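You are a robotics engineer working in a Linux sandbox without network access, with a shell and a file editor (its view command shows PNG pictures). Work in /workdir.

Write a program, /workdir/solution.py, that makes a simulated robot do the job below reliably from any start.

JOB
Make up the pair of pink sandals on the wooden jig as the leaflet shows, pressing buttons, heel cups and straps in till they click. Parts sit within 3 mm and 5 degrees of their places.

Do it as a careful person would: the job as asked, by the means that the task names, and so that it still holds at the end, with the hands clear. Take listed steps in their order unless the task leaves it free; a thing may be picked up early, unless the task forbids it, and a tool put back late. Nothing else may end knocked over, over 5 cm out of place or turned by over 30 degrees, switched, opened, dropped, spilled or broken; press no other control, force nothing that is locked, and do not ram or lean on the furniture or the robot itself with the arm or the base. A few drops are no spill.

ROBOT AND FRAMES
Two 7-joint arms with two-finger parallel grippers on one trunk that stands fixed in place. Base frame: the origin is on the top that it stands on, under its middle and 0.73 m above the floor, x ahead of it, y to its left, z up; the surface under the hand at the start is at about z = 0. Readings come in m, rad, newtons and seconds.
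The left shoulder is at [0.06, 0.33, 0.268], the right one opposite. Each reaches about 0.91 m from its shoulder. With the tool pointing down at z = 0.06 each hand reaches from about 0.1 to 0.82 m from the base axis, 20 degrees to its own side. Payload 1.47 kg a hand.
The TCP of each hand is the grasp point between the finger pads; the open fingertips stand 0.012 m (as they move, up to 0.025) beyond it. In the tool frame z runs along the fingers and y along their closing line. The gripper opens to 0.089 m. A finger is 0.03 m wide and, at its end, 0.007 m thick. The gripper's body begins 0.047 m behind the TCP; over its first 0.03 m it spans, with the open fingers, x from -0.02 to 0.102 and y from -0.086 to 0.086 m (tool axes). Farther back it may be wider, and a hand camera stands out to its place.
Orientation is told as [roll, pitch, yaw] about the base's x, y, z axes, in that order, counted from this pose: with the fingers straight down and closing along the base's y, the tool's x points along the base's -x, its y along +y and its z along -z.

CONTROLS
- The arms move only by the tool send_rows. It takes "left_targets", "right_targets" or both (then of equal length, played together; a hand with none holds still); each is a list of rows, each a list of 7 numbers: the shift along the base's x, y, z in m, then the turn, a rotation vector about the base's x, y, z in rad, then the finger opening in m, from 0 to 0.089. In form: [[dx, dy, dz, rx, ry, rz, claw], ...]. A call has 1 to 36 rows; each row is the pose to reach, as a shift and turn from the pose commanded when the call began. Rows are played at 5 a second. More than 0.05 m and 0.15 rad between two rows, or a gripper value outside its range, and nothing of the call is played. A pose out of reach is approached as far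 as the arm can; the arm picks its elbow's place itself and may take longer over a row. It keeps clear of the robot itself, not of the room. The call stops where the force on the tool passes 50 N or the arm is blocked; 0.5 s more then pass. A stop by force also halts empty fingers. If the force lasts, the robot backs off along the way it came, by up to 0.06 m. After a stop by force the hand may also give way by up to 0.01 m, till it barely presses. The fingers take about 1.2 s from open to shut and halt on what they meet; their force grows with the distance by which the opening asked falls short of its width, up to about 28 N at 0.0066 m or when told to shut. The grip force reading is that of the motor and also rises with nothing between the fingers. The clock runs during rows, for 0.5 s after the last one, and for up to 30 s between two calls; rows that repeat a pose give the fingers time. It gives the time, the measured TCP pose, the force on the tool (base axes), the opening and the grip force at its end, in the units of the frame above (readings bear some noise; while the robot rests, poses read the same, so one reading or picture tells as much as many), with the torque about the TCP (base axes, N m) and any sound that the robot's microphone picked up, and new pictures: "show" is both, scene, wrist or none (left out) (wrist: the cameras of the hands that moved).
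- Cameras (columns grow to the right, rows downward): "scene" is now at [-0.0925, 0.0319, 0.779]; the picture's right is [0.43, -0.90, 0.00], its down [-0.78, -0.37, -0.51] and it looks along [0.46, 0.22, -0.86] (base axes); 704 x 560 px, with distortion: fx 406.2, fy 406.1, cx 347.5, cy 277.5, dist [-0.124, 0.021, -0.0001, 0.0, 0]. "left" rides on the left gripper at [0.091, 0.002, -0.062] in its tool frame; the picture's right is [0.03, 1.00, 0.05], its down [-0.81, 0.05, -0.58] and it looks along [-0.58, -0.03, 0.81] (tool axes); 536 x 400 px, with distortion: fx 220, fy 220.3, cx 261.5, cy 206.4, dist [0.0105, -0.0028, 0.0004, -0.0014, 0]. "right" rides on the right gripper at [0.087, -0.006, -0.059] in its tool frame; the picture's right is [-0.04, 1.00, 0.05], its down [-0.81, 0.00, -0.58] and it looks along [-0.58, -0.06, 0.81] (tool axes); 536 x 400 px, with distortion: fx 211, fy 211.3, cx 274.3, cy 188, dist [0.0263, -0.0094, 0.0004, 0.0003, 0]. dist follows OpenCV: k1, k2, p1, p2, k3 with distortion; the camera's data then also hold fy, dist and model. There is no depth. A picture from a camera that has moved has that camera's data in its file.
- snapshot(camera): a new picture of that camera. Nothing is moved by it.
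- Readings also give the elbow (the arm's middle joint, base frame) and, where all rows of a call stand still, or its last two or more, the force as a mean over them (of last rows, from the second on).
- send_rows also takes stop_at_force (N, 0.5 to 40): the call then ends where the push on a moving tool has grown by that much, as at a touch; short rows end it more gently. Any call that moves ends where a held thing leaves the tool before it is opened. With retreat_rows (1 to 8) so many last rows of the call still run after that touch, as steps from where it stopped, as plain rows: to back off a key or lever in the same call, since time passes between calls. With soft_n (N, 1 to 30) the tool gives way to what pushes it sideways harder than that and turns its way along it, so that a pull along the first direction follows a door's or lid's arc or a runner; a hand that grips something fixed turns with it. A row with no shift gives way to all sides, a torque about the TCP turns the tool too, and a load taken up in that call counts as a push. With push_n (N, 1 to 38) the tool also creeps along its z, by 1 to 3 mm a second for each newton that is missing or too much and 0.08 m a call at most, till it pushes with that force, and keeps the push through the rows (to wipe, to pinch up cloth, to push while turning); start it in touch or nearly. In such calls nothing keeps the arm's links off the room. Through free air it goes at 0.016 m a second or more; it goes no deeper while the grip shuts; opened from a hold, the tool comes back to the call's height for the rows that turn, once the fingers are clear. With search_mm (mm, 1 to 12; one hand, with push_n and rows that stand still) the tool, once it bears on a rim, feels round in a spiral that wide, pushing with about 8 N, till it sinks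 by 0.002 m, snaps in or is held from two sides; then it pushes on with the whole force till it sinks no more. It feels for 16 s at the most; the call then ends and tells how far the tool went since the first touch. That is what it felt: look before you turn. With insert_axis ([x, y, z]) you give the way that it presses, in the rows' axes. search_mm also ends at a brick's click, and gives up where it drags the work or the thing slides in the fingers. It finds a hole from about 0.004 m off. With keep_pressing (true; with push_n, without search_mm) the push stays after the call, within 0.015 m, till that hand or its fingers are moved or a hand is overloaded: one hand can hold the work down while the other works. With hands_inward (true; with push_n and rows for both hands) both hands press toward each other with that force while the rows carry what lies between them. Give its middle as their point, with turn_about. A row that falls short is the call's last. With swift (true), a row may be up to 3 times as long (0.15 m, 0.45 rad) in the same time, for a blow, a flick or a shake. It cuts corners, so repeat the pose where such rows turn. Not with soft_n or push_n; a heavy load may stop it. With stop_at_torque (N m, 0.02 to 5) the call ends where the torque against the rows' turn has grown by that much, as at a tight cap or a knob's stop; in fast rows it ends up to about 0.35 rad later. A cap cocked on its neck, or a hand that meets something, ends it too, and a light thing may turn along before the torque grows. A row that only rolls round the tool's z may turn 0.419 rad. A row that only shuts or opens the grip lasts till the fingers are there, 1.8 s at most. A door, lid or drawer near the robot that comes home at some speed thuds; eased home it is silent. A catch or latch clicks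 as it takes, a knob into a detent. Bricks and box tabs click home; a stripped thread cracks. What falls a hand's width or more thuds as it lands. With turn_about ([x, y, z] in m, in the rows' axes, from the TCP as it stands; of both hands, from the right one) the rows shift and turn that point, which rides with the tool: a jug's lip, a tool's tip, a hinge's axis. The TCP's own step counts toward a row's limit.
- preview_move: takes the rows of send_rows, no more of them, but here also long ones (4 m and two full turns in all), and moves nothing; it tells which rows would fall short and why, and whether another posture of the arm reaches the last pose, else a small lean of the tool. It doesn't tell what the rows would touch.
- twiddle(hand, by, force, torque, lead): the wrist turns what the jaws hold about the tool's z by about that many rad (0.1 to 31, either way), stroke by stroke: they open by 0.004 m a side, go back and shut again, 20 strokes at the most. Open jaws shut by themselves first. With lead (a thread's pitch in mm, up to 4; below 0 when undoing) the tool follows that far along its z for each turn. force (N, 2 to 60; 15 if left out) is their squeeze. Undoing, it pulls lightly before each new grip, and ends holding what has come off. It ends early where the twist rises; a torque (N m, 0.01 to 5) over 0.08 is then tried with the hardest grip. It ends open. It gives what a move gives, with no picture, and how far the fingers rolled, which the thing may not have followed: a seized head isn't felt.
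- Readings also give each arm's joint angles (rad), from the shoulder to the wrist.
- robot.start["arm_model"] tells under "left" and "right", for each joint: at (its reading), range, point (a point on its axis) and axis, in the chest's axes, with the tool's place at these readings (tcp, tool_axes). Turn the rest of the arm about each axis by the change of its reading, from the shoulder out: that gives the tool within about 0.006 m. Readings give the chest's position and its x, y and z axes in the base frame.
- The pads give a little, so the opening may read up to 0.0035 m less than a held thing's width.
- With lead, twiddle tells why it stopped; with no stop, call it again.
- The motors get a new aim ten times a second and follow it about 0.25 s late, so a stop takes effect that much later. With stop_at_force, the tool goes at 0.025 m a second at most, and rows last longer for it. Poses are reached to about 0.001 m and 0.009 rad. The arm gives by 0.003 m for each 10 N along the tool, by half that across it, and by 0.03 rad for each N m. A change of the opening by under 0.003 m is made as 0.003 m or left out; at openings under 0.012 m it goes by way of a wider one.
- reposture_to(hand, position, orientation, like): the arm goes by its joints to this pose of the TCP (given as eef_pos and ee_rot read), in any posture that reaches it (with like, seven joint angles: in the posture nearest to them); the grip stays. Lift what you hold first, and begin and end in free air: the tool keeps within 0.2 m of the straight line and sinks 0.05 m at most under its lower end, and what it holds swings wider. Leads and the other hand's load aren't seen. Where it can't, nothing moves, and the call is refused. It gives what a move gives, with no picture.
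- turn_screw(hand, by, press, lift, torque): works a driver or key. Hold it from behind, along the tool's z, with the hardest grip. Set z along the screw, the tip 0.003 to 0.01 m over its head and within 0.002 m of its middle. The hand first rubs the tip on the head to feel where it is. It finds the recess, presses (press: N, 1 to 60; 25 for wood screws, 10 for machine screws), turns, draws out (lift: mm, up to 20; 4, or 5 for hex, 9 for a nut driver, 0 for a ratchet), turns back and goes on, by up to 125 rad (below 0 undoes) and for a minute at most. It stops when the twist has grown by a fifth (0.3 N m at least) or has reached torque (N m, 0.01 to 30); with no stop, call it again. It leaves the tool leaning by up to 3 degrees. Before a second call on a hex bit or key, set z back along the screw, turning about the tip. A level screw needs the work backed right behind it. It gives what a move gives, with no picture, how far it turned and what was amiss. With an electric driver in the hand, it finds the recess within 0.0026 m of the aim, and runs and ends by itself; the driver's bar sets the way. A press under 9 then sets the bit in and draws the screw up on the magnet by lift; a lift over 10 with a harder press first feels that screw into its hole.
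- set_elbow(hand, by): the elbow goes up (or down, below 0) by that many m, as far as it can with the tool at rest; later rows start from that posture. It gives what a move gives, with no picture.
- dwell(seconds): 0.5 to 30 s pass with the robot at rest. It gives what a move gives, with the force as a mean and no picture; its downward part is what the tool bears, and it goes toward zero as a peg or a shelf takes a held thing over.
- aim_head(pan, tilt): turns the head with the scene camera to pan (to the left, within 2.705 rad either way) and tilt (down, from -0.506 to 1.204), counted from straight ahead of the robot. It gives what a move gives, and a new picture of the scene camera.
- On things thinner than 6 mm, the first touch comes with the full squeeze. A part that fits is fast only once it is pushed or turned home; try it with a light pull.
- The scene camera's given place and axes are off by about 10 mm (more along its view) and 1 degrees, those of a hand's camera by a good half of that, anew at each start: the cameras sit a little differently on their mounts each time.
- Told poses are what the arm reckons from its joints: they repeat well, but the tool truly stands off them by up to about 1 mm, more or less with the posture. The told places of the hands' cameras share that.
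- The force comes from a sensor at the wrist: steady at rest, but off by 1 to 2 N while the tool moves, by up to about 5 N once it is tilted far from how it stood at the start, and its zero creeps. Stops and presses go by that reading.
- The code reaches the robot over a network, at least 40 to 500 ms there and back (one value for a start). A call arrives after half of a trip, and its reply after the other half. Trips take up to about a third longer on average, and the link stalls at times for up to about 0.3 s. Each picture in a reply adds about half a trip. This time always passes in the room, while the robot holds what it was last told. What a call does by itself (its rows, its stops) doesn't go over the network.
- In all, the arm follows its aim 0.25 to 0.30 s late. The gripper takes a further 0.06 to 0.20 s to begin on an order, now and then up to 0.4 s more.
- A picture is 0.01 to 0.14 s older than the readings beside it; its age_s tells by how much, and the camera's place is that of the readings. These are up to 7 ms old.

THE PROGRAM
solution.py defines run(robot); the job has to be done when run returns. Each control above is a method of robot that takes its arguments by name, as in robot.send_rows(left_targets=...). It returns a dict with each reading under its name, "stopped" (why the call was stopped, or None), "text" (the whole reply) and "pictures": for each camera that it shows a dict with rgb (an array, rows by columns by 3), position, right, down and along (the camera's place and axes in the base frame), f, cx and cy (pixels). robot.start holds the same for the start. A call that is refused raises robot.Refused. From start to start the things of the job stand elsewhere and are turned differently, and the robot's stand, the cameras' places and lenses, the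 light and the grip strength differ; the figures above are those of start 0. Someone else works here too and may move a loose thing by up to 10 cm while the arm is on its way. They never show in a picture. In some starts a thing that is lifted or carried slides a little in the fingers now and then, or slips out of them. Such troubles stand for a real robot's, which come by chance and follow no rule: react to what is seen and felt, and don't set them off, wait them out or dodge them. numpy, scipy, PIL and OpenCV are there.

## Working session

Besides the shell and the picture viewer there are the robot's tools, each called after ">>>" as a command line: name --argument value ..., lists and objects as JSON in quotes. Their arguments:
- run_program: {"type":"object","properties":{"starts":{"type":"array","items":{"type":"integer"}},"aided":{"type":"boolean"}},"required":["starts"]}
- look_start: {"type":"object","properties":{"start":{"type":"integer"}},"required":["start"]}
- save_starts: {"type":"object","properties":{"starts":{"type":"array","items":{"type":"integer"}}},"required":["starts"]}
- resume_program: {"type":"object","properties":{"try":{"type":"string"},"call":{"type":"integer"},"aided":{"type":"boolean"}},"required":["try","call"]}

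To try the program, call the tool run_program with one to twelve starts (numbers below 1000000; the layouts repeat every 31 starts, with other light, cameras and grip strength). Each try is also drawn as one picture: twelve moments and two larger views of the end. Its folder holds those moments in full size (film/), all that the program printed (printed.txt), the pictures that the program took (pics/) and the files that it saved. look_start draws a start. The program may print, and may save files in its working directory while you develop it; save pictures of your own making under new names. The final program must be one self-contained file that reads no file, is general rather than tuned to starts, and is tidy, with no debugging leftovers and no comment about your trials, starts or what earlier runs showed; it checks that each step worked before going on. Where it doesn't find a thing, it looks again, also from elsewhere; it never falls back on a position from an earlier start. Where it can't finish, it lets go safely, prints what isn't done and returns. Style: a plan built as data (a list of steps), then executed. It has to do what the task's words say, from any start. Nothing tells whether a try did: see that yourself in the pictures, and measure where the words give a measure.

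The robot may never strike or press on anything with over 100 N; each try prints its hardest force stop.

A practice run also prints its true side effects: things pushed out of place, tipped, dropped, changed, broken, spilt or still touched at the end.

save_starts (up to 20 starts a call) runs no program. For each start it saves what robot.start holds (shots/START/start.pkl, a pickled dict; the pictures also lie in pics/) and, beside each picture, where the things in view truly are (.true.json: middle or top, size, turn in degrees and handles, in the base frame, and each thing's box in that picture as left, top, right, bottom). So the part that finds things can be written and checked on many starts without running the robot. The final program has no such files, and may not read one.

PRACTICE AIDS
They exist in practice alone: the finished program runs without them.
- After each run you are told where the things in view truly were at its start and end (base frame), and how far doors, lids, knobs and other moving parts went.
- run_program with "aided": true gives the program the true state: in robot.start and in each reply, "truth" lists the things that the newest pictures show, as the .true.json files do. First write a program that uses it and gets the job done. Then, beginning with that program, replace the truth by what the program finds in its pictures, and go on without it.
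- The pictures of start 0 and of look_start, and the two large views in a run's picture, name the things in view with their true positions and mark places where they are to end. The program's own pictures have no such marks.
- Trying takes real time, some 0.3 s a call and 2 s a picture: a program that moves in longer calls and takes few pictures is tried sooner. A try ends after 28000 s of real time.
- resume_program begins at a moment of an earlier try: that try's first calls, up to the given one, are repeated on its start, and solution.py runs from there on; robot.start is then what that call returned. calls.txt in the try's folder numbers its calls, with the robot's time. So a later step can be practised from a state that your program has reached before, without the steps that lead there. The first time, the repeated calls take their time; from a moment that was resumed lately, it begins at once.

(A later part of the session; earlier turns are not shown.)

```bash
cd /workdir && cat src/40_find.py
```

```text
# ---------------------------------------------------------------- finding the jig and the parts

FAINT, LIKELY, SURE = 0.35, 0.42, 0.55  # scores of a fit
COLOURED = {"pink": UPPERS, "teal": ("button",)}

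# The ways in which each kind of part comes to rest: its own direction that then points up.
RESTS = {"button": [Z, X, -Z], "heel cup": [Z, X, unit((-0.44, 0, -0.9))]}
RESTS.update({kind: [Z] for kind in SOLES}, **{kind: [Z, X, -Z] for kind in STRAPS})
# The heights and leans at which soles are looked for: flat on the bench first, then propped on other things.
LEVELS = [(0.01, [0 * X])] + [(height, [0 * X, .25 * X, -.25 * X, .17 * Y, -.17 * Y]) for height in (.022, .036, .05)]


class Part:
    """A part of the kit or of the bench, and where it was last seen. Once fitted, a part has its seat."""

    def __init__(self, kind, side, fit):
        self.kind, self.side, self.shape = kind, side, SHAPES[kind, side]
        self.pose, self.scale = fit.pose, fit.scale
        self.score = fit.score * min(1, fit.count / (2 * self.shape.radius / MM))  # a mere glimpse proves little
        self.evidence = (self.score - FAINT) * fit.count
        self.seat, self.clicked = None, False

    @property
    def middle(self):
        return apply(self.pose, self.shape.middle * self.scale)

    @property
    def skin(self):
        return apply(self.pose, self.shape.skin * self.scale)

    @property
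    def triangles(self):
        return apply(self.pose, self.shape.points * self.scale)[self.shape.faces]


def cover(view, parts):
    """The pixels of a view that these parts take up, with a small margin."""
    mask = sum((view.shadow(part.shape, part.pose, part.scale) for part in parts), np.zeros_like(view.free))
    return cv2.dilate(mask, np.ones((5, 5))) > 0


def grounded(part, views, table, screens=()):
    """The part let down onto the bare top, unless it clearly lies on something else."""
    pose, lean = part.pose, 0.0003 / part.shape.radius
    if part.kind in SOLES:
        pose = frame(pose[:3, 3], levelling(pose[:3, 2]) @ pose[:3, :3])
    lift = apply(pose, part.shape.solid * part.scale)[:, 2].min() - table
    slack = (.004, .004, .0002, lean, lean, .04 * (part.kind != "button"), 0)
    lowered = Part(part.kind, part.side, Fit(views, part.shape, raised(pose, -lift), part.scale, slack, screens=screens))
    racked = part.kind in UPPERS and pose[2, 2] > 0.98
    if lift < (0.007 if part.kind == "button" else 0.002) or (lowered.score > 0.8 * part.score and not racked):
        return lowered
    return part


def best_views(views, place, count):
    """The views that show the place from nearest and steepest."""
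    views = [view for view in views if view.shows(view.project(place + 0.03 * np.array([X, -X, Y, -Y]))).sum() > 2]
    return sorted(views, key=lambda view: norm(view.eye - place) ** 2 / (view.eye - place)[2])[:count]


def edge_field(views, grid, height):
    """The direction of the edge that the views show in each cell, as a complex number of twice its angle."""
    total, weights = 0, 1e-4
    for view in views:
        colours, weight = view.flatten(view.rgb, grid, height)
        along_x, along_y = np.gradient(cv2.GaussianBlur(np.log(colours + 10), (0, 0), 0.7), axis=(0, 1))
        field = ((along_x + 1j * along_y) ** 2).sum(2)
        weight = cv2.erode(weight, np.ones((5, 5))) ** 3
        total, weights = total + weight * field / (abs(field) + 0.01), weights + weight
    return ndimage.gaussian_filter(total / weights, 0.8)


def outline_matches(field, grid, loops, count):
    """The best places for any of the closed loops in a field of edges, as level poses."""
    spectrum, best, yaws = fft.fft2(field), np.zeros(grid.size), np.zeros(grid.size)
    for loop, yaw in itertools.product(loops, np.arange(0, 360, 4) * DEG):
        points = loop @ (1, 1j) * np.exp(1j * yaw) / grid.step
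        along = np.roll(points, 1) - np.roll(points, -1)
        stencil = np.zeros(grid.size, np.complex64)
        np.add.at(stencil, (points.real.round().astype(int), points.imag.round().astype(int)), -along / along.conj())
        score = fft.ifft2(spectrum * fft.fft2(stencil).conj()).real / len(points)
        yaws[score > best] = yaw
        best = np.maximum(best, score)
    peaks = np.argwhere((best == ndimage.maximum_filter(best, 15)) & (best > 0.2))
    peaks = sorted(peaks, key=lambda cell: -best[*cell])[:count]
    return [frame(grid.places(cell), rot(Z * yaws[*cell])) for cell in peaks]


def board_rim(size):
    corners = np.array(oblong(0, 0, 0, *size))[:, :2] * MM
    sides = zip(corners, np.roll(corners, -1, 0))
    return np.vstack([np.linspace(a, b, round(norm(b - a) / 0.007), endpoint=False) for a, b in sides])


def find_jig(views, low, high, spots):
    """The jig, whose size and height are those of the kit and the bench."""
    levels = np.arange(-0.01, 0.035, MM)
    top = levels[np.exp(-((spots[:, 2:] - levels) / 0.002) ** 2).sum(0).argmax()]
    grid, found = Grid(low, high, 0.003), []
    field = edge_field(views, grid, top)
    for size in np.linspace(0.9, 1.1, 9):
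        for pose, yaw in itertools.product(outline_matches(field, grid, [board_rim(JIG_SIZE) * size], 2), (0, np.pi)):
            guess = at_height(pose, top - THICKNESS["jig"] * MM) @ frame(axes=rot(Z * yaw))
            fit = Fit(best_views(views, pose[:3, 3], 5), SHAPES["jig", 0], guess, size,
                      (.005, .005, .004, 0, 0, .03, .03), (9, 6, 4, 3, 2, 1.5))
            found.append(Part("jig", 0, fit))
    if not any(jig.score > SURE for jig in found):
        raise Setback("the jig isn't to be seen")
    return max(found, key=lambda jig: jig.score)


def find_racks(views, jig):
    """The racks on either side of the jig."""
    racks = []
    for side in SIDES:
        middle = apply(jig.pose, 0.3 * side * Y)[:2]
        grid = Grid(middle - 0.25, middle + 0.25, 0.003)
        field = edge_field(views, grid, jig.pose[2, 3] + THICKNESS["rack"] * MM)
        fits = [Fit(best_views(views, pose[:3, 3], 6), SHAPES["rack", 0], at_height(pose, jig.pose[2, 3]), jig.scale,
                    (.008, .008, .0005, 0, 0, .03, 0), (9, 6, 4, 2.5, 1.5))
                for pose in outline_matches(field, grid, [board_rim(RACK_SIZE) * jig.scale], 4)]
        racks += sorted((fit for fit in fits if fit.score > FAINT), key=lambda fit: fit.score)[-1:]
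    return [Part("rack", 0, fit) for fit in racks]


def find_leaflet(views, jig):
    """The leaflet that leans behind the jig."""
    fits = [Fit(views[:12], SHAPES["leaflet", 0], jig.pose @ frame((0.65 * JIG_SIZE[0] * MM, aside, 0)), size,
                (.01, .02, 0, 0, .005, .03, .03), (12, 9, 6, 4, 2.5))
            for aside in np.linspace(-0.15, 0.15, 13) for size in (0.96, 1.04)]
    if (fit := max(fits, key=lambda fit: fit.score)).score < FAINT:
        raise Setback("the leaflet isn't to be seen")
    return Part("leaflet", 0, fit)


def sole_kind(views, pose):
    """Which layer a sole at this pose is, by its colour."""
    samples = [view.flatten(view.rgb, Grid((-0.06, -0.015), (0.06, 0.015), 0.003, pose)) for view in views]
    red, green, blue = np.median(np.vstack([colours[weight > 0] for colours, weight in samples]), 0)
    return "outsole" if red < 90 and red < 1.4 * blue else "midsole" if red > 1.25 * green else "footbed"


def find_soles(views, low, high, jig, known, height, leans):
    """The soles between two corners that have their top about so high, other than those that are known."""
    grid, top = Grid(low, high, 0.003), jig.pose[2, 3] + height
    loops, found = [outline(side) * MM * jig.scale for side in SIDES], []
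    for pose in outline_matches(edge_field(views, grid, top), grid, loops, 12):
        pose = at_height(pose, top)
        if not (near := best_views(views, pose[:3, 3], 4)):
            continue
        kind, tries = sole_kind(near, pose), []
        alike = [part for part in known if part.kind == kind]
        if len(alike) > 1 or any(norm((part.middle - pose[:3, 3])[:2]) < 0.02 for part in alike):
            continue
        for side, yaw, lean in itertools.product([-part.side for part in alike] or SIDES, (0, np.pi), leans):
            guess = pose @ frame(-Z * THICKNESS[kind] * MM, rot(lean) @ rot(Z * yaw))
            fit = Fit(near, SHAPES[kind, side], guess, jig.scale, (.005,) * 3 + (.05,) * 3 + (0,), (9, 6, 4, 2.5, 1.5))
            tries.append(Part(kind, side, fit))
        found.append(grounded(max(tries, key=lambda part: part.score), near, jig.pose[2, 3]))
    return found


def coloured_points(views, material, low, high, table):
    """The places over the bench where the views agree in showing the material's colour."""
    grid, tints, points = Grid(low, high, 0.003), [view.tint(material) for view in views], []
    for height in table + np.arange(0.002, 0.09, 0.004):
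        tint, weight = np.stack([view.flatten(image, grid, height) for view, image in zip(views, tints)], 1)
        agreed = ((tint * weight).sum(0) > 0.5 * weight.sum(0)) & (((tint > 0.4) & (weight > 0)).sum(0) > 1)
        points.append(grid.places(np.argwhere(agreed)) + Z * height)
    return np.vstack(points)


def button_by_hole(views, button, screens):
    """The button, turned over if the views show its hole on the other face."""
    votes = 0
    for view in views:
        toward = unit(view.eye - button.middle) @ button.pose[:3, 2]
        face = button.pose @ frame(Z * 8.5 * MM * (toward > 0))
        green, weight = view.flatten(view.rgb[..., 1].copy(), Grid((-0.007,) * 2, (0.008,) * 2, MM, face))
        if abs(toward) > 0.4 and weight.all():
            rim = np.median([green[0], green[-1], green[:, 0], green[:, -1]])
            hole = cv2.blur(green, (3, 3))[5:-5, 5:-5].min() < 0.6 * rim
            votes += (1 if hole == (toward < 0) else -1) / norm(view.eye - button.middle)
    if votes >= 0:
        return button
    pose = button.pose @ frame(2 * button.shape.middle * button.scale, rot(Y * np.pi))
    return Part("button", 0, Fit(views, button.shape, pose, button.scale, (.002,) * 3 + (.02, .02, 0, 0), screens=screens))


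class Blob:
    """A spot of colour, as the views show it on small screens set square to their lines of sight."""
    STEP, CELLS = 0.003, 48

    def __init__(self, views, material, centre, known):
        self.material, self.centre, self.views, self.screens = material, centre, [], []
        self.neighbours = [part for part in known if norm(part.middle - centre) < 0.07 + part.shape.radius]
        alike = [part for part in self.neighbours if part.kind in COLOURED[material]]
        corner = np.full(2, self.STEP * self.CELLS / 2)
        for view in best_views(views, centre, 6):
            axes = levelling(unit(centre - view.eye)).T
            odds, weight = view.flatten((view.tint(material) - 0.4) * ~cover(view, alike),
                                        Grid(-corner, corner, self.STEP, frame(centre, axes)))
            if (odds[16:-16, 16:-16] > 0).sum() > 12:
                self.views.append(view)
                self.screens.append((axes, fft.rfft2(odds * (weight > 0))))

    def poses(self, shape, scale, turns, floor, ceiling):
        """The poses, with the foot between two heights, in which the shape's coloured side best covers the spot."""
        coloured = shape.skin_stuff == MATERIALS.index(self.material)
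        points, normals = (shape.skin[coloured] - shape.middle) * scale / self.STEP, shape.skin_normals[coloured]
        shifts, scores = np.argwhere(np.ones((17, 17, 19))) - (8, 8, 13), 0
        for axes, spectrum in self.screens:
            turn, point = np.nonzero(axes[:, 2] @ turns @ normals.T < 0)
            rows, columns = ((axes.T @ turns)[:, :2] @ points.T)[turn, :, point].round().astype(int).T
            stencils = np.zeros((len(turns), self.CELLS, self.CELLS), np.float32)
            stencils[turn, rows, columns] = 1
            rows, columns = (shifts @ axes[:, :2] + self.CELLS / 2).round().astype(int).T
            scores += fft.irfft2(spectrum * fft.rfft2(stencils).conj())[:, rows, columns]
        feet = (turns[:, 2] @ (shape.solid - shape.middle).T).min(1, keepdims=True) * scale
        feet = feet + self.centre[2] + shifts[:, 2] * self.STEP
        scores[(feet < floor) | (feet > ceiling)] = -np.inf
        merit, poses = scores.max(1), []
        for _ in range(4):
            turn, shift = turns[merit.argmax()], shifts[scores[merit.argmax()].argmax()] * self.STEP
            poses.append(frame(self.centre + shift - turn @ shape.middle * scale, turn))
            merit[(turns * turn).sum((1, 2)) > 2.5] = -np.inf
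        return poses

    def identify(self, scale, table):
        """The part that best explains the spot: one at rest, or else one that leans any way."""
        tries, screens = [], [part.triangles for part in self.neighbours]
        for leaning in (False, True):
            for kind in COLOURED[self.material]:
                turns = [rot(Z * yaw) @ levelling(up) for up in RESTS[kind] for yaw in np.arange(0, 360, 10) * DEG]
                turns = np.array(turns + list(Rotation.random(1500, 0).as_matrix()) * leaning)
                slack = (.004, .004, .004) + (.2 if leaning else .04,) * 2 + (.2, 0)
                for pose in self.poses(SHAPES[kind, 0], scale, turns, table - 0.003, table + (.06 if leaning else .016)):
                    fit = Fit(self.views, SHAPES[kind, 0], pose, scale, slack, (5, 4, 3, 2, 1.5), screens)
                    tries.append(Part(kind, 0, fit))
            best = max(tries, key=lambda part: part.evidence)
            if best.kind == "button":
                best = button_by_hole(self.views, best, screens)
            if (best := grounded(best, self.views, table, screens)).score > SURE:
                break
        return best


def unexplained(points, views, part):
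    """Those of the points that most views don't show within the part's outline."""
    votes = np.zeros(len(points))
    for view in best_views(views, part.middle, 8):
        pixels = view.project(points)
        shown = view.shows(pixels)
        columns, rows = pixels[shown].round().astype(int).T
        votes[shown] += cover(view, [part])[rows, columns] - 0.55
    return points[votes <= 0]


def find_small_parts(views, material, low, high, jig, known):
    """Yields the parts of one colour between two corners, other than those that are known."""
    points, known = coloured_points(views, material, low, high, jig.pose[2, 3]), list(known)
    for part in known:
        if part.kind in COLOURED[material]:
            points = unexplained(points, views, part)
    for _ in range(32):
        crowd = max(KDTree(points).query_ball_point(points[::5], 0.035), key=len, default=[])
        if len(crowd) < 15:
            break
        blob = Blob(views, material, points[crowd].mean(0), known)
        points = np.delete(points, crowd, 0)
        if blob.views and (part := blob.identify(jig.scale, jig.pose[2, 3])).score > LIKELY:
            points = unexplained(points, views, part)
            known.append(part)
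            yield part
```

```bash
cd /workdir && cat src/50_bench.py
```

```text
# ---------------------------------------------------------------- the bench

KIT = Counter({("button", 0): 4, **{(kind, 0): 2 for kind in UPPERS},
               **{key: 1 for key in itertools.product(SOLES, SIDES)}})
WORK_AREA = (-0.1, -0.65), (0.98, 1.078)
WALL_GAP, CLUTTER_HEIGHT = 0.045, 0.06
MARGINS = SNUG, NEAR, WIDE = 0, 0.0075, 0.02


class Bench:
    """The jig, the racks, the parts that have been found, and a chart of everything else.

    For each cell, the chart has the height of what stands there (heights) or may stand there (doubts),
    whether a part can be put down there (usable), and how likely a dropped one would be lost (hazards).
    """

    def __init__(self, jig, parts):
        self.jig, self.parts, self.racks = jig, parts, []
        self.scale, self.table = jig.scale, jig.pose[2, 3]
        self.grid = Grid((-0.7, -1.1), (0.5, 1.1), 0.0025, self.jig.pose)
        self.places = self.grid.places(np.stack(np.indices(self.grid.size), -1))
        self.heights = np.zeros(self.grid.size, np.float32)
        self.doubts = self.usable = self.hazards = self.heights

    @property
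    def missing(self):
        return KIT - Counter((part.kind, part.side) for part in self.parts)

    def lacks(self, kinds):
        return any(kind in kinds for kind, _ in self.missing)

    def admit(self, found, least):
        """Adds those of the found parts that are missing, the surest first."""
        for part in sorted(found, key=lambda part: -part.score):
            twice = any(other.kind == part.kind and norm(other.middle - part.middle) < 0.012 for other in self.parts)
            if part.score > least and (part.kind, part.side) in self.missing and not twice:
                self.parts.append(part)

    def take_stock(self, views, low, high):
        """Adds those missing parts that the views show between two corners."""
        found = []
        for level in LEVELS:
            if self.lacks(SOLES):
                found += find_soles(views, low, high, self.jig, self.parts, *level)
                self.admit(found, SURE)
        for material, kinds in COLOURED.items():
            search = find_small_parts(views, material, low, high, self.jig, self.parts)
            while self.lacks(kinds) and (part := next(search, None)):
                found.append(part)
                self.admit([part], SURE)
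        self.admit(found, LIKELY)

    def clutter(self, views, known):
        """The cells that don't look like the bare top, although none of the known things is in the way."""
        votes, weights = 0, 1e-6
        for view in views:
            colours, weight = view.flatten(np.dstack([view.rgb, cover(view, known)]), self.grid, 0.006)
            red, green, blue = np.log(colours[..., :3] + 10).transpose(2, 0, 1)
            weight = cv2.erode(weight ** 3 * (colours[..., 3] == 0), None)
            smooth = cv2.morphologyEx(green, cv2.MORPH_GRADIENT, np.ones((3, 3))) < 0.15
            votes, weights = votes + weight * smooth * (np.hypot(red - green, blue - green) < 0.22), weights + weight
        strange = ndimage.binary_closing((votes / weights < 0.3) & (weights > 0.01), iterations=2)
        return ndimage.binary_opening(strange, iterations=4)

    def chart(self, views, arms):
        """Charts the racks, other loose things, and the leaflets that lean in a row against the wall."""
        self.racks, leaflet = find_racks(views, self.jig), find_leaflet(views, self.jig)
        clutter = self.clutter(views, self.parts + self.racks + [self.jig, leaflet])
        for part in self.parts + self.racks:
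            clutter &= ~self.grid.hull(part.skin)
        depth, width, top = np.multiply(LEAFLET_SIZE, MM * leaflet.scale)
        x, y, _ = apply(inv(leaflet.pose), self.places).transpose(2, 0, 1)
        own = (x / depth).clip(0, 1) * top * (abs(y) < width / 2 + self.grid.step)
        x, y, _ = apply(inv(self.jig.pose), self.places).transpose(2, 0, 1)
        x -= (inv(self.jig.pose) @ leaflet.pose)[0, 3]
        middles = np.array([part.middle for part in self.parts + [self.jig]])
        spread = abs(apply(inv(self.jig.pose), middles)[:, 1]).max() + 0.1
        others = (x / depth).clip(0, 1) * top * (abs(y) > spread)
        self.heights = np.maximum.reduce([own, others, (x > depth + WALL_GAP) | (abs(y) > abs(y).max() - 0.01)])
        self.doubts = CLUTTER_HEIGHT * clutter * (own == 0)
        self.hazards = ndimage.gaussian_filter(1.0 * ((x > 0) | clutter | (abs(y) > spread)), 0.075 / self.grid.step)
        self.usable = self.grid.hull(np.vstack([middles] + [arm.shoulder for arm in arms])) & (abs(y) < spread - 0.1)

    def on(self, seat):
        return next((part for part in self.parts if part.seat == seat), None)

    def on_jig(self, part):
        return (abs(apply(inv(self.jig.pose), part.middle)[:2]) < np.multiply(JIG_SIZE, MM * self.scale / 2)).all()

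    def confirm(self, views, part, least, slack=1):
        """Whether the views show the part about where it is thought to be; if so, its pose is put right."""
        screens = [other.triangles for other in self.parts if other is not part
                   and norm(other.middle - part.middle) < other.shape.radius + part.shape.radius + 0.05]
        lean = 0.001 if part.kind in (*SOLES, "jig") else 0.01
        slack = (.003, .003, .0004 * slack, lean * slack, lean * slack, .04 * (part.kind != "button"), 0)
        fit = Fit(views, part.shape, part.pose, part.scale, slack, screens=screens)
        note("confirm", part.kind, fit.score, fit.count, gap(fit.pose, part.pose) * 1000, part=part, pose=fit.pose)
        if fit.score < least or fit.count < 20:
            return False
        if part.kind == "button":
            seen = Part(part.kind, 0, fit)
            if button_by_hole(views, seen, screens) is not seen:
                return False
        part.pose = fit.pose
        return True


class Relief:
    """How high the bench is everywhere, with all parts on it but one, and that grown by some margins."""

    def __init__(self, bench, without=None):
        self.bench, heights = bench, np.zeros(bench.grid.size, np.float32)
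        triangles = np.vstack([part.triangles for part in [bench.jig, *bench.racks, *bench.parts]
                               if part is not without])
        triangles = triangles[np.argsort(triangles[..., 2].max(1))]
        for corners, top in zip(bench.grid.cells(triangles)[..., ::-1].copy(), triangles[..., 2].max(1)):
            cv2.fillConvexPoly(heights, corners, top - bench.table)
        heights = np.maximum(heights, bench.heights).astype(np.float32)
        self.levels = {}
        for margin, doubt in zip(MARGINS, (0, 0.4, 1)):
            disc = cv2.getStructuringElement(cv2.MORPH_ELLIPSE, (2 * round(margin / bench.grid.step) + 1,) * 2)
            self.levels[margin] = cv2.dilate(np.maximum(heights, doubt * bench.doubts, dtype=np.float32), disc)

    def sunk(self, points, margin):
        """For each set of points, how deep the deepest lies in the relief."""
        cells = self.bench.grid.cells(points)
        return (self.levels[margin][cells[..., 0], cells[..., 1]] - points[..., 2]).max(-1) + self.bench.table

    def free_spots(self, radius, arms, count):
        """Places spread over the bare top, each with at least this much room around it."""
        taken = (self.levels[NEAR] > MM) | (arms[0].intrusion(self.bench.places[:, :, None]) > -0.04)
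        room = ndimage.distance_transform_edt(~taken) * self.bench.grid.step * self.bench.usable
        merit = np.where(room > radius, room.clip(0, radius + 0.04), -np.inf)
        merit -= 0.1 * norm(self.bench.places - self.bench.jig.middle, axis=2)
        spots = []
        while len(spots) < count and np.isfinite(merit.max()):
            spots.append(self.bench.places.reshape(-1, 3)[merit.argmax()])
            merit[norm(self.bench.places - spots[-1], axis=2) < 0.08] = -np.inf
        return spots
```

```bash
cd /workdir && cat src/70_work.py
```

```text
# ---------------------------------------------------------------- getting about and looking

# Places of a hand from which the whole bench is seen: bearing from the arm's stand (degrees), distance
# from it (m), the hand's turn against that bearing and its lean (degrees).
LOOKOUTS = {"right": [(50, .38, 320, 15), (15, .32, 250, 30), (20, .34, 170, 25), (30, .38, 100, 30), (25, .3, 35, 15)],
            "left": [(45, .4, 325, 10), (15, .42, 320, 20), (-20, .42, 290, 5), (20, .42, 220, 30),
                     (45, .36, 160, 25), (35, .4, 100, 20), (30, .36, 40, 15)]}
CRUISING_HEIGHT = 0.32
SQUEEZES = {"outsole": 11 * MM, "footbed": 6 * MM}  # these soles are soft: a harder grip would narrow their holes
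# First guesses of how far a part has slid between the fingers, in mm along the tool's x and z.
SLIDES = (0, 0), (6, 0), (-6, 0), (12, 0), (-12, 0), (0, 5), (0, -5), (0, -10)


def cheapest_path(costs, first, last):
    """The cheapest chain of neighbouring cells from one cell of an array to another."""
    cells = np.argwhere(np.ones_like(costs))
    a, b = KDTree(cells).query_pairs(1.8, output_type="ndarray").T
    steps = norm(cells[a] - cells[b], axis=1) * (costs.flat[a] + costs.flat[b])
    first, *path = (np.ravel_multi_index(cell, costs.shape) for cell in (first, last))
    before = sparse.csgraph.dijkstra(sparse.csr_matrix((steps, (a, b)), (costs.size,) * 2), False, first, True)[1]
    while path[-1] != first:
        path.append(before[path[-1]])
    return tuple(cells[path[::-1]].T)


class Hold:
    """A part in the fingers; grip is the tool's pose in the part's frame."""

    def __init__(self, arm, part, width):
        self.arm, self.part, self.width = arm, part, width
        self.origin, self.losses, self.soft = part.pose, arm.losses, part.kind in SQUEEZES and width > 0.01
        self.grip = self.anchor = inv(part.pose) @ arm.pose

    @property
    def kept(self):
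        """Whether the fingers, as far as they can feel, still hold the part."""
        filled = self.soft or max(self.width - 5 * MM, 1.2 * MM) < self.arm.opening < self.width + 3 * MM
        return filled and self.arm.squeeze > 0.6 and self.arm.losses == self.losses

    def measure(self, view):
        """Finds in the hand's picture how the part sits in the fingers, where it may have slid."""
        def fit(grip, x, z, slack):
            guess = view.tool @ frame((x * MM, 0, z * MM)) @ inv(grip)
            return Fit([view], part.shape, guess, scale, (*slack, 0.02 * (part.kind != "button"), 0),
                       screens=[apply(view.tool, view.hand.points)[view.hand.faces]], axes=view.tool[:3, :3])

        part = self.part
        if not self.kept:
            raise Setback(f"the {part.kind} has left the fingers")
        free, view.free = view.free, view.filled  # the part shows in front of the fingers, too
        scale = part.scale * (1 - self.soft * (1 - self.arm.opening / self.width) * self.anchor[:3, 1] ** 2)
        steady = fit(self.anchor, 0, 0, (.0007, .001, .0004, .01, .015))
        slid = max((fit(self.grip, *slide, (.003, .001, .002, .02, .08)) for slide in SLIDES), key=lambda f: f.score)
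        skins = np.array([apply(pose, part.shape.skin * scale) for pose in (steady.pose, slid.pose)])
        pixels, way = (np.median(norm(after - before, axis=1)) for before, after in (view.project(skins), skins / MM))
        note("held", part.kind, steady.score, slid.score, gap(inv(view.tool) @ steady.pose, inv(self.anchor)) * 1000)
        if slid.score > max(steady.score + 0.12, FAINT) and pixels > 1.5 + 0.4 * way:  # not just along the line of sight
            note("! slid", part.kind, steady.score, slid.score, gap(inv(view.tool) @ slid.pose, inv(self.anchor)) * 1000)
            self.anchor, steady = inv(slid.pose) @ view.tool, slid
        self.grip, part.pose = inv(steady.pose) @ view.tool, steady.pose
        view.free = free * ~cover(view, [part])

    def overhang(self, relief, pose):
        """How far over this pose the part has to stay for the hand to keep off what lies under it."""
        fingers, body = (apply(pose @ self.grip, points) for points in hand_points(self.width))
        return max(relief.sunk(fingers, SNUG), relief.sunk(body, SNUG) + 4 * MM)


class Scout:
    """Takes the hands safely about the bench, and finds things on it."""

    def __init__(self, robot):
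        self.robot, self.arms = robot, [Arm(robot, name) for name in ("left", "right")]
        self.bench = self.hold = self.busy = None
        self.surveys = 0

    def route(self, arm, curve):
        """Legs along a curve of poses, drawn in and lifted as the things on the bench demand."""
        if self.bench is None:
            curve[:, 2, 3] = curve[:, 2, 3].clip(CRUISING_HEIGHT - 0.01)
            return [curve]
        part, points = None, np.vstack(hand_points(arm.opening) + hand_points(arm.claw))
        if self.hold:
            part = self.hold.part
            points = np.vstack([points, apply(inv(self.hold.grip), part.shape.skin[::5] * part.scale)])
        pulls, lifts = np.arange(-6, 16) * 0.016, np.arange(20) * 0.016
        poses = np.tile(curve[:, None, None], (1, len(pulls), len(lifts), 1, 1))
        inward = unit((arm.shoulder - poses[..., :3, 3] + 0.1 * poses[..., :3, 2]) * (1, 1, 0))
        poses[..., :3, 3] += inward * pulls[:, None, None] + Z * lifts[:, None]
        swept = points @ poses[:, :, 0, :3, :3].swapaxes(2, 3) + poses[:, :, :1, :3, 3]
        relief = Relief(self.bench, part)
        wide, near = (relief.sunk(swept, margin)[..., None] - lifts for margin in (WIDE, NEAR))
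        costs = np.interp(wide, (-0.035, -0.012, 0.02), (1, 4, 12)) + np.interp(near, (-0.008, 0, 0.1), (0, 100, 900))
        costs += np.interp(arm.intrusion(swept), (-0.05, -0.008, 0.01), (0, 3, 200))[..., None]
        costs += (4 * arm.strain(poses)).clip(0, 300)
        if self.hold:
            costs += 15 * self.bench.hazards[*np.moveaxis(self.bench.grid.cells(poses[..., :3, 3]), -1, 0)]
        path = cheapest_path(costs, (0, 6, 0), (len(curve) - 1, 6, 0))
        return np.split(poses[path], np.flatnonzero(wide[path][:-1] > -0.015) + 1)

    def follow(self, arm, goal, joints):
        """Takes a route to the goal that the arm can follow; tells whether there was one."""
        for _ in range(8 * (joints is not None)):
            arm.raise_elbow()
            routes = (self.route(arm, curve) for curve in arm.curves(goal, joints))
            if not (legs := next((legs for legs in routes if arm.can_follow(*legs)), None)):
                break
            note("route", np.vstack(legs)[:, 2, 3].max(), self.hold and self.hold.part.kind, arm.sag(arm.joints))
            if arm.cruise(legs, 0.03 if self.hold else 0.045):
                return True
        return False

    def travel(self, arm, goal):
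        """Brings a hand to the goal; where that takes another posture, the arm changes it high over the bench."""
        joints = arm.posture(goal)
        if joints is None:
            raise Setback(f"a pose is beyond the {arm.name} arm's reach")
        if not self.follow(arm, goal, joints):
            here, there = (arm.aloft(pose, CRUISING_HEIGHT + 0.02) for pose in (arm.pose, goal))
            posture = arm.solve(there, joints)
            if posture is None or not self.follow(arm, here, arm.solve(here, arm.joints)):
                raise Setback(f"the {arm.name} arm finds no way up")
            arm.swing(there, posture)
            if not self.follow(arm, goal, joints):
                raise Setback(f"the {arm.name} arm finds no way down")

    def park(self, arm):
        """Takes a hand up and aside, but no farther from the jig than the other hand needs."""
        side = np.sign(arm.shoulder[1])
        aside = 0.75 - side * (arm.shoulder - self.bench.jig.middle)[1] if self.bench else 0
        roll = (bearing(-arm.pose[:3, 0]) - bearing(arm.pose[:3, 3] - arm.shoulder)) / DEG % 360
        heading = side * np.interp(aside, (0, 0.26), (0, 45))
        self.travel(arm, arm.lookout(heading, 0.36, np.clip(roll, 50, 310), 0, CRUISING_HEIGHT))

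    def go(self, arm, goal):
        """Brings a hand to the goal, with the other one out of the way."""
        if self.busy is not arm:
            self.park(self.arms[arm is self.arms[0]])
            self.busy = arm
        self.travel(arm, goal)

    def look_at(self, place, distance, count):
        """Pictures of a place from different sides."""
        relief, hand, options, views = Relief(self.bench), np.vstack(hand_points(WIDE_OPEN)), [], []
        for arm, yaw, lean in itertools.product(self.arms, np.arange(0, 360, 30) * DEG, np.array([35, 15, -10]) * DEG):
            tool = arm.facing(place, distance, yaw, lean)
            eye = apply(tool, arm.mount[:3, 3])
            clear = relief.sunk(apply(tool, hand), WIDE) < -0.02 and arm.intrusion(apply(tool, hand)) < -0.04
            if clear and arm.strain(tool) < 0.55 and relief.sunk(np.linspace(eye, place, 30)[:20], NEAR) < 0:
                options.append((arm, tool, unit(eye - place)))
        while options and len(views) < count:
            efforts = [arm.strain(tool) + 0.3 * norm(gap(tool, arm.pose)) + 0.7 * (arm is not self.busy) + tool[2, 2]
                       for arm, tool, _ in options]
            arm, tool, side = options.pop(np.argmin(efforts))
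            try:
                self.go(arm, tool)
            except Setback:
                continue
            arm.move(claw=WIDE_OPEN)
            views.append(arm.look())
            options = [option for option in options if option[2] @ side < np.cos(30 * DEG)]
        return views

    def survey(self):
        """Looks over the whole bench, calibrates the cameras and takes stock."""
        views, aside = [], (0, 12, -12)[self.surveys % 3]
        self.surveys += 1
        for arm in self.arms[::-1]:
            for heading, *rest in LOOKOUTS[arm.name]:
                self.go(arm, arm.lookout(heading + aside, *rest, CRUISING_HEIGHT))
                arm.move(claw=WIDE_OPEN)
                views.append(arm.look())
        self.take_in(views)
        places = [part.middle for part in self.bench.parts if part.kind in UPPERS or part.score < 0.65]
        places = np.array(places + [self.bench.jig.middle])
        while len(places):
            near = norm(places - places[places[:, 1].argmax()], axis=1) < 0.16
            views += self.look_at(places[near].mean(0), 0.23, 2)
            places = places[~near]
        self.take_in(views)

    def take_in(self, views):
        spots = calibrate(self.arms, views)
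        fitted = [part for part in self.bench.parts if part.seat] if self.bench else []
        bench = Bench(self.bench.jig if fitted else find_jig(views, *WORK_AREA, spots), fitted)
        bench.take_stock(views, *WORK_AREA)
        bench.chart(views, self.arms)
        self.bench = bench
        note("stock", bench.table, bench.scale * 175, bench.missing, [(p.kind, round(p.score, 2)) for p in bench.parts if p.score < .6])

    def seek(self, part):
        """Looks for a part that isn't where it was thought to be, first around that place."""
        if part in self.bench.parts:
            self.bench.parts.remove(part)
        place, views = np.r_[part.middle[:2], self.bench.table + 0.015], []
        for distance, reach in ((0.22, 0.2), (0.34, 0.4)):
            views += self.look_at(place, distance, 3)
            if len(views) > 1:
                self.bench.take_stock(views, place[:2] - reach, place[:2] + reach)
            if (part.kind, part.side) not in self.bench.missing:
                return


# ---------------------------------------------------------------- the work

Seat = namedtuple("Seat", "kind sandal base place")  # the place is in mm, in the frame of the base

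# How high over its seat, in mm, each kind of part first meets it.
LEADS = {"outsole": PIN_HEIGHT, "midsole": 28, "footbed": 15.3, "button": 6.5, **dict.fromkeys(UPPERS, TAB_DEPTH)}
# The offsets, in mm, at which a part is offered to its seat till it goes in.
FEELERS = (0, 0), (-1, 0), (1, 0), (0, -1), (0, 1), (-2.2, 0), (2.2, 0)
# How each snapping part is pressed: the fingers' opening and the spot between their tips, in mm.
PRESSES = {"button": (0, (0, 0, 9.7)), "heel cup": (34, (13, 0, 31.8)),
           **{kind: (0, (0, 0, strap["top"])) for kind, strap in STRAPS.items()}}


class Maker(Scout):
    """Fits the parts."""

    def __init__(self, robot):
        super().__init__(robot)
        self.mishaps, self.strays, self.offers, self.silences = [], [], Counter(), Counter()

    def astray(self, part, news):
        """A setback after which the part has to be looked for."""
        self.strays.append(part)
        return Setback(f"the {part.kind} {news}")

    def base(self, seat):
        return next(part for part in self.bench.parts + [self.bench.jig]
                    if part.kind == seat.base and part.side in (0, seat.sandal))

    def pose_of(self, seat):
        return self.base(seat).pose @ frame(np.multiply(seat.place, (1, seat.sandal, 1)) * MM * self.bench.scale)

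    def misfit(self, part, seat):
        """How far a part's farthest point is off the seat; sideways, where the jig leaves play, it counts half."""
        points = part.shape.solid * part.scale
        return min(norm((apply(pose, points) - apply(self.pose_of(seat), points)) * (.5, .5, 1), axis=1).max()
                   for pose in twins(part, part.pose, 15))

    def choose(self, seat):
        """A loose part for the seat: one that lies on the jig, or else the one farthest toward its side."""
        for last in (False, True):
            loose = [part for part in self.bench.parts
                     if part.kind == seat.kind and part.side in (0, seat.sandal) and not part.seat]
            if loose:
                return max(loose, key=lambda part: (self.bench.on_jig(part), part.middle[1] * seat.sandal))
            if not last:
                self.survey()
        raise Setback(f"no loose {seat.kind} is to be seen")

    def place(self, seat):
        """Brings a part onto its seat."""
        part = self.choose(seat)
        for _ in range(5):
            if self.misfit(part, seat) < 3 * MM:
                part.seat = seat
                return
            planner = Planner(self.bench, self.arms, part, self.mishaps)
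            transfer = planner.transfer(self.pose_of(seat))
            failures = sum(norm(tool[:3, 3] - part.middle) < 0.08 for _, tool in self.mishaps)
            if (not transfer or failures % 4 == 3) and (stroke := planner.stroke()):
                self.slide(part, stroke)
                raise self.astray(part, "had to be pushed into the open")
            if not transfer:
                raise self.astray(part, "leaves no room for a grip")
            note("transfer", part.kind, transfer.arm.name, transfer.final, transfer.cost, part.middle, transfer.target[:3, 3], transfer.width,
                 np.arccos(-(transfer.pose @ transfer.grip)[2, 2]) / DEG, np.arccos(-(transfer.target @ transfer.grip)[2, 2] * .9999999) / DEG)
            self.mishaps.append((transfer.arm, transfer.pose @ transfer.grip))
            self.pick(part, transfer)
            self.mishaps.pop()
            if transfer.final:
                self.insert(seat, inv(self.pose_of(seat)) @ transfer.target)
                return
            self.set_down(transfer.target)
        raise Setback(f"the {part.kind} didn't come to lie as needed")

    def verify(self, arm, part, least, slack=1):
        """Checks in a new picture that the part is about where it is thought to be, and measures it."""
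        if not self.bench.confirm([arm.look()], part, least, slack):
            raise self.astray(part, "wasn't where it was expected")

    def slide(self, part, stroke):
        """Pushes the part gently over the bench with the closed fingers."""
        arm, first, last, _ = stroke
        self.mishaps.append((arm, first))
        arm.claw = WIDE_OPEN / 2
        self.go(arm, raised(first, HOVER))
        self.verify(arm, part, LIKELY)
        arm.move(claw=0)
        arm.move(first, last, pace=0.005, stop_at_force=5)
        note("! stroke", first[:3, 3], last[:3, 3], arm.pose[:3, 3], first[2, 2], arm.force)
        part.pose = nudged(part.pose, gap(arm.pose, first) * (.5, .5, 0, 0, 0, 0))
        arm.move(nudged(arm.pose, 0.1 * gap(first, arm.pose)), raised(arm.pose, HOVER), pace=0.01)

    def pick(self, part, transfer):
        arm, part.pose = transfer.arm, transfer.pose
        arm.claw = min(transfer.width + 0.03, WIDE_OPEN) if transfer.width > 0.021 else WIDE_OPEN
        self.go(arm, raised(part.pose @ transfer.grip, HOVER))
        self.verify(arm, part, LIKELY)
        tool = part.pose @ transfer.grip
        if not arm.can_follow(tool):
            raise Setback(f"the {arm.name} arm can't get down to the {part.kind}")
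        arm.move(claw=transfer.width + 2 * PLAY)
        arm.move(raised(tool, HOVER), raised(tool, 0.02), pace=0.02)
        arm.move(tool, pace=0.005, stop_at_force=6)
        note("down", gap(arm.pose, tool) * 1000, arm.force)
        if norm(gap(arm.pose, tool)[:3]) > 3 * MM:
            raise self.astray(part, "or something beside it stopped the fingers")
        arm.move(claw=transfer.width - SQUEEZES.get(part.kind, 8 * MM))
        arm.move()
        note("grip", transfer.width * 1000, arm.opening * 1000, arm.force)
        self.hold = Hold(arm, part, transfer.width)
        if not self.hold.kept:
            raise Setback(f"the fingers didn't close on the {part.kind}")
        self.carry(raised(arm.pose, 0.012), pace=0.006)
        self.carry(raised(tool, 0.035))
        self.hold.measure(arm.look())

    def carry(self, *legs, pace=0.015):
        if not self.hold.arm.move(*legs, pace=pace):
            raise Setback(self.hold.arm.stopped)

    def release(self):
        """Opens the fingers, lifts them off and notes where the part was left."""
        hold, arm, self.hold = self.hold, self.hold.arm, None
        hold.part.pose = arm.pose @ inv(hold.grip)
        arm.move(arm.pose)
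        arm.move(claw=hold.width + 2 * PLAY)
        arm.move(raised(arm.pose, 0.012), raised(arm.pose, 0.05), pace=0.012, rest=1)

    def set_down(self, pose):
        """Puts the held part down on the bare top in this pose."""
        hold, arm = self.hold, self.hold.arm
        self.go(arm, raised(pose @ hold.grip, 0.035))
        hold.measure(arm.look())
        tool, lowest = pose @ hold.grip, max(hold.overhang(Relief(self.bench, hold.part), pose), -2 * MM)
        self.carry(raised(tool, lowest + 0.009))
        arm.move(raised(tool, lowest), pace=0.0015, stop_at_force=3)
        note("set", lowest * 1000, gap(arm.pose, tool) * 1000, arm.force)
        self.release()
        hold.part.pose = pose
        self.verify(arm, hold.part, LIKELY)

    def over(self, seat, twist, height, aside=(0, 0)):
        """The tool's pose that holds the part over the seat; twist is the part's pose against the seat's own."""
        return raised(self.pose_of(seat) @ frame(np.r_[aside, 0] * MM) @ twist @ self.hold.grip, height)

    def sight(self, seat, twist):
        """Measures the seat past the held part; a sole hides it, so it is looked at from both sides."""
        hold, arm, base, views = self.hold, self.hold.arm, self.base(seat), []
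        asides = [self.over(seat, twist, 0.06, (0, 80 * side * seat.sandal)) for side in SIDES]
        for tool in asides if seat.kind in SOLES else [self.over(seat, twist, 0.033)]:
            if arm.posture(tool) is not None:
                self.go(arm, tool)
                views.append(arm.look())
                hold.measure(views[-1])
        bare = base.seat and not any(part.seat and self.base(part.seat) is base for part in self.bench.parts)
        if not self.bench.confirm(views, base, FAINT, 0.4) and bare:
            raise self.astray(base, "isn't to be seen on its seat")

    def offer(self, seat, twist, aside):
        """Lowers the held part toward the seat, a little aside of it; tells whether it went in."""
        hold, arm, part = self.hold, self.hold.arm, self.hold.part
        lead, sole = LEADS[part.kind] * MM * part.scale, part.kind in SOLES
        start = self.over(seat, twist, lead + 0.004)
        self.carry(at_height(start, max(arm.pose[2, 3], start[2, 3])), start)
        hold.measure(view := arm.look())
        if not sole:
            self.bench.confirm([view], self.base(seat), LIKELY, 0.2)
        lowest = max(-MM if sole else 1.5 * MM, hold.overhang(Relief(self.bench, part), self.pose_of(seat) @ twist))
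        if lowest > lead - 3.5 * MM:
            raise Setback(f"the {part.kind} has slid too deep between the fingers")
        arm.settle(nudged(self.over(seat, twist, lead + 0.0025, aside), arm.yielding(-Z)))
        feet, height = np.array([(x * MM * sole, 0, 0) for x, _ in DOWELS]), lead
        for _ in range(3):
            through = arm.shift(Z * (self.over(seat, twist, lowest)[2, 3] - arm.pose[2, 3]), pace=0.002,
                                stop_at_force=4 if hold.soft else 7)
            if sole:
                hold.measure(arm.look())
            before, height = height, apply(inv(self.pose_of(seat)) @ arm.pose @ inv(hold.grip), feet)[:, 2].max()
            note("push", part.kind, lowest * 1000, height * 1000, gap(arm.pose, self.over(seat, twist, 0))[:3] * 1000, arm.force)
            if through or not lowest + 2.2 * MM < height < before - MM:
                break
        return height < max(lowest + 2.2 * MM, lead - 6 * MM) or not hold.kept

    def insert(self, seat, twist):
        """Sets the held part on the seat, and checks it there."""
        arm, part, clicks = self.hold.arm, self.hold.part, self.hold.arm.clicks
        self.sight(seat, twist)
        for number in range(len(FEELERS)):
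            self.offers[seat] += number > 0
            aside = FEELERS[self.offers[seat] % len(FEELERS) if number else 0]
            if self.offer(seat, twist, aside) or arm.clicks > clicks:
                break
            note("! miss", part.kind, aside)
        else:
            raise Setback(f"the {part.kind} didn't go onto its seat")
        self.release()
        part.clicked = arm.clicks > clicks
        if part.kind in SOLES:
            part.pose = nudged(part.pose, gap(self.pose_of(seat), part.pose) * (0, 0, 0, 1, 1, 0))
        self.verify(arm, part, FAINT, 3)
        note("seated", self.misfit(part, seat) * 1000, gap(part.pose, self.pose_of(seat) @ twist) * 1000)
        if self.misfit(part, seat) > (3 if part.kind in SOLES else 4.5) * MM:
            raise self.astray(part, "doesn't sit on its seat")
        part.seat = seat

    def press(self, seat):
        """Presses the part on the seat with the fingertips, harder and harder, till it clicks."""
        part, (opening, spot) = self.bench.on(seat), PRESSES[seat.kind]
        opening, spot = opening * MM * part.scale, np.array(spot) * MM * part.scale
        options = [(arm, pose @ frame(spot + Z * fingertip(opening), rot(Z * yaw) @ DOWN))
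                   for arm in self.arms for pose in twins(part, self.pose_of(seat)) for yaw in (0, np.pi)]
        arm, touch = min(options, key=lambda option: norm(gap(option[1], option[0].pose)) + option[0].strain(option[1]))
        arm.claw = opening
        self.go(arm, raised(touch, 0.015))
        arm.move(claw=opening, rest=2)
        arm.settle(raised(touch, 0.005))
        zero, clicks = arm.force[2], arm.clicks
        for way, force in ((touch[2, 3] + MM - arm.pose[2, 3], 32), (0, 38), (0, 43)):
            if arm.clicks == clicks:
                arm.shift(Z * way, max(force + zero - arm.force[2], 0), pace=0.007)
                note("press", gap(arm.pose, touch)[:3] * 1000, arm.force - Z * zero)
        self.silences[seat] += arm.clicks == clicks and arm.pose[2, 3] < touch[2, 3] + MM
        part.clicked = arm.clicks > clicks or self.silences[seat] > 2
        if not arm.move(raised(touch, 0.002), raised(touch, 0.02)):
            arm.move(raised(touch, 0.02))
        if not part.clicked:
            raise self.astray(part, "didn't click")
        part.pose = min(twins(part, self.pose_of(seat)), key=lambda pose: norm(pose - part.pose))

    def put_back(self):
        if self.hold and self.hold.kept:
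            self.set_down(self.hold.origin)

    def let_go(self):
        """Frees the working hand, with anything that it still holds lowered till it touches."""
        arm = self.busy
        if self.hold:
            if self.hold.kept:
                arm.move(at_height(arm.pose, self.bench.table + 0.03), pace=0.004, stop_at_force=3)
            self.strays.append(self.hold.part)
            self.release()
        elif arm and arm.pose[2, 3] < 0.07:
            arm.move(raised(arm.pose, 0.05), pace=0.015)

    def seek_strays(self):
        while self.strays:
            self.seek(self.strays.pop())
```

```bash
cd /workdir && cat src/90_run.py src/00_head.py build.py dev/rec.py dev/full.py t48.py t55.py
```

```text
# ---------------------------------------------------------------- the plan

Step = namedtuple("Step", "action seat")

# The leaflet, picture by picture: the part, the layers that it goes on, and its places on the left sandal.
LEAFLET = [("outsole", ["jig"], [(0, SANDAL_OFFSET)]),
           ("midsole", ["outsole"], [(0, 0)]),
           ("footbed", ["outsole", "midsole"], [(0, 0)]),
           ("button", ["footbed"], DOWELS),
           ("heel cup", ["footbed"], DOWELS[:1]),
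           ("buckle strap", ["footbed"], [STRAPS["buckle strap"]["at"]]),
           ("flower strap", ["footbed"], [STRAPS["flower strap"]["at"]])]
PLAN = [Step(action, Seat(kind, sandal, layers[0], (*place, sum(THICKNESS[layer] for layer in layers))))
        for kind, layers, places in LEAFLET for sandal in SIDES for place in places
        for action in (["place"] if kind in SOLES else ["place", "press"])]
ATTEMPTS = 10


def describe(step):
    return f"{step.action} the {step.seat.kind} of the {'left' if step.seat.sandal == LEFT else 'right'} sandal"


def open_steps(bench):
    """The steps of the plan that are still to do."""
    parts = {part.seat: part for part in bench.parts} if bench else {}
    return [step for step in PLAN if step.seat not in parts or (step.action == "press" and not parts[step.seat].clicked)]


def run(robot):
    maker, attempts = Maker(robot), Counter()

    def attempt(action, *arguments):
        try:
            action(*arguments)
        except (Setback, robot.Refused, ValueError, IndexError, cv2.error) as setback:
            print(f"Setback: {setback}")
            return False
        return True

    while (steps := open_steps(maker.bench)) and attempts[steps[0]] < ATTEMPTS:
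        attempts[steps[0]] += 1
        note("=====", describe(steps[0]))
        if maker.bench is None:
            attempt(maker.survey)
        elif not attempt(getattr(maker, steps[0].action), steps[0].seat):
            for remedy in (maker.put_back, maker.let_go, maker.seek_strays):
                attempt(remedy)
    for arm in maker.arms:
        attempt(maker.park, arm)
    print("Not done: " + "; ".join(map(describe, steps)) if steps else "Both sandals are made up.")
"""Makes up the pair of pink sandals on the wooden jig.

The hand cameras are calibrated from a survey of the bench. Every part is then found by fitting its
shape to the pictures, measured again in the fingers, set on its seat, checked there and, if it
snaps, pressed till it clicks. A part that can't go straight to its seat, because it lies on its
side or beyond the reach of a hand, is first put down on a free spot and taken anew.
"""
import functools
import itertools
from collections import Counter, namedtuple

import cv2
import numpy as np
from scipy import fft, ndimage, sparse
from scipy.spatial import KDTree
from scipy.spatial.transform import Rotation

MM, DEG = 0.001, np.pi / 180
X, Y, Z = np.eye(3)
norm = np.linalg.norm


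# ---------------------------------------------------------------- poses (4 x 4 matrices)

def rot(vector):
    return cv2.Rodrigues(np.array(vector, float))[0]


def rotvec(matrix):
    return Rotation.from_matrix(matrix[:3, :3]).as_rotvec()


def frame(place=(0, 0, 0), axes=np.eye(3)):
    pose = np.eye(4)
    pose[:3, :3], pose[:3, 3] = axes, place
    return pose


def inv(pose):
    return frame(-pose[:3, :3].T @ pose[:3, 3], pose[:3, :3].T)


def apply(pose, points):
    return np.asarray(points) @ pose[:3, :3].T + pose[:3, 3]


def nudged(pose, step):
    """The pose shifted by step[:3] and turned about its origin by step[3:], in base axes."""
    return frame(pose[:3, 3] + step[:3], rot(step[3:6]) @ pose[:3, :3])


def gap(goal, pose):
    """The step that nudges pose into goal."""
    return np.r_[goal[:3, 3] - pose[:3, 3], rotvec(goal[:3, :3] @ pose[:3, :3].T)]


def raised(pose, height):
    return frame(pose[:3, 3] + Z * height, pose[:3, :3])


def at_height(pose, height):
    return raised(pose, height - pose[2, 3])


def unit(vectors):
    return vectors / np.maximum(norm(vectors, axis=-1, keepdims=True), 1e-12)


def levelling(up):
    """The shortest turn that makes this direction vertical."""
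    axis = np.cross(up, Z)
    return rot((unit(axis) if norm(axis) > 1e-6 else Y) * np.arctan2(norm(axis), up[2]))


def bearing(vector):
    return np.arctan2(vector[1], vector[0])


def wrapped(angle):
    return (angle + np.pi) % (2 * np.pi) - np.pi


import glob,sys
# build.py [-n MAXPREFIX] [dev files...]
a=sys.argv[1:]; top='99'
if a[:1]==['-n']: top=a[1]; a=a[2:]
s=''.join(open(f).read() for f in sorted(glob.glob('src/*.py')) if f[4:6]<=top).rstrip('\n')+'\n'
for f in a: s+='\n\n'+open(f).read()
open('solution.py','w').write(s); compile(s,'solution.py','exec'); print(s.count('\n'),'lines')
import dis,builtins,types
def walk(c):
    yield c
    for k in c.co_consts:
        if isinstance(k,types.CodeType): yield from walk(k)
code=compile(s,'solution.py','exec'); g={'__name__':'x'}; exec(code,g)
miss={i.argval for c in walk(code) for i in dis.get_instructions(c) if i.opname=='LOAD_GLOBAL' and i.argval not in g and not hasattr(builtins,i.argval)}
print('UNDEFINED',miss) if miss else print('names ok', 'run' in g)
import pickle, time, traceback
np.set_printoptions(suppress=True, precision=2, linewidth=200)
LOG = open('log.txt', 'w')
def log(*a):
    print(f'[{Rec.n} t{Rec.t:.0f}]', *a, file=LOG, flush=True)
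class Rec:
    n = 0; t = 0
    def __init__(s, r):
        s.r = r; s.start = r.start; s.Refused = r.Refused; s.f = open('rec.pkl', 'wb'); pickle.dump(('start', {}, dict(r.start)), s.f); Rec.truth = r.start.get('truth'); Rec.last = r.start
    def __getattr__(s, name):
        def call(**kw):
            try: r = getattr(s.r, name)(**kw)
            except s.r.Refused as e:
                pickle.dump((name, kw, str(e)), s.f); log('REFUSED', name, str(e)); raise
            Rec.n += 1; Rec.t = r.get('t', Rec.t); pickle.dump((name, kw, dict(r)), s.f); s.f.flush()
            if r.get('pictures'): Rec.truth = r.get('truth')
            if 't' in r:
                Rec.last = r
                extra = [l for l in r['text'].split('\n') if not l.startswith(('t:', 'left_', 'right_', 'chest', 'head', 'stops so', 'left joints', 'right joints'))]
                if extra: log('  >', ' | '.join(extra)[:260])
            elif name == 'preview_move' and 'short' in r['text']: log('  >', r['text'][:200])
            return r
        return call
import sys
def note(*a, part=None, pose=None):
    a = [round(float(x), 3) if isinstance(x, (float, np.floating)) else x for x in a]
    if part is not None and Rec.truth:
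        m = apply(pose, part.shape.middle * part.scale); K = [k for k in Rec.truth if part.kind in k['name']]
        if K: k = min(K, key=lambda k: norm(k['centre'] - m)); a += ['vs truth', (m - k['centre']) * 1000, k['tilt']]
    log(*a)
_print, _run = print, run
def print(*a, **k):
    if k: return _print(*a, **k)
    log('PRINT', *a)
    if sys.exc_info()[0] not in (None, Setback): log(traceback.format_exc()[-700:])
    if not str(a[0]).startswith(('Setback', '  ')): _print(str(a[0])[:100])
def run(robot):
    t = time.time()
    try: _run(Rec(robot))
    except Exception: log(traceback.format_exc()); raise
    finally: log('real', time.time() - t, 'cpu', time.process_time())
exec(open('dev/replay.py').read())
def note(*a,**k): pass
for f in sorted(glob.glob('/tmp/st/'+(sys.argv[2] if len(sys.argv)>2 else '*')+'.pkl'))[int(sys.argv[1])::2]:
    jig,parts,views,lo,hi,T=pickle.load(open(f,'rb'));t=time.time()
    b=Bench(jig,parts);b.take_stock(views,lo,hi)
    E=[(min([p.middle-k['centre'] for k in T if p.kind in k['name']],key=norm),p) for p in b.parts];e,p=max(E,key=lambda q:norm(q[0]))
    print(f[8:-4],dict(b.missing),(e*1000).round(1),p.kind,f'{p.score:.2f} minscore {min(p.score for p in b.parts):.2f} tilt {max(np.arccos(p.pose[2,2]) for p in b.parts if p.kind in SOLES):.3f} t {time.time()-t:.0f}',flush=True)
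exec(open('dev/replay.py').read())
def note(*a,**k): pass
for f in sorted(glob.glob('/tmp/sk/'+(sys.argv[2] if len(sys.argv)>2 else '*')+'.pkl'))[int(sys.argv[1])::2]:
    jig,parts,views,lo,hi,T=pickle.load(open(f,'rb'));t=time.time();old=list(parts)
    b=Bench(jig,parts);b.take_stock(views,lo,hi)
    for p in b.parts:
        if p not in old:
            e=min([p.middle-k['centre'] for k in T if p.kind in k['name']],key=norm,default=np.ones(3))
            print((f'\n{f[17:-4]} {len(views)} {p.kind} {(e*1000).round(1)} ' if norm(e)>.003 else '')+f'{p.score:.2f}',end=' ',flush=True)
    if b.missing: print('\n',f,b.missing)
```

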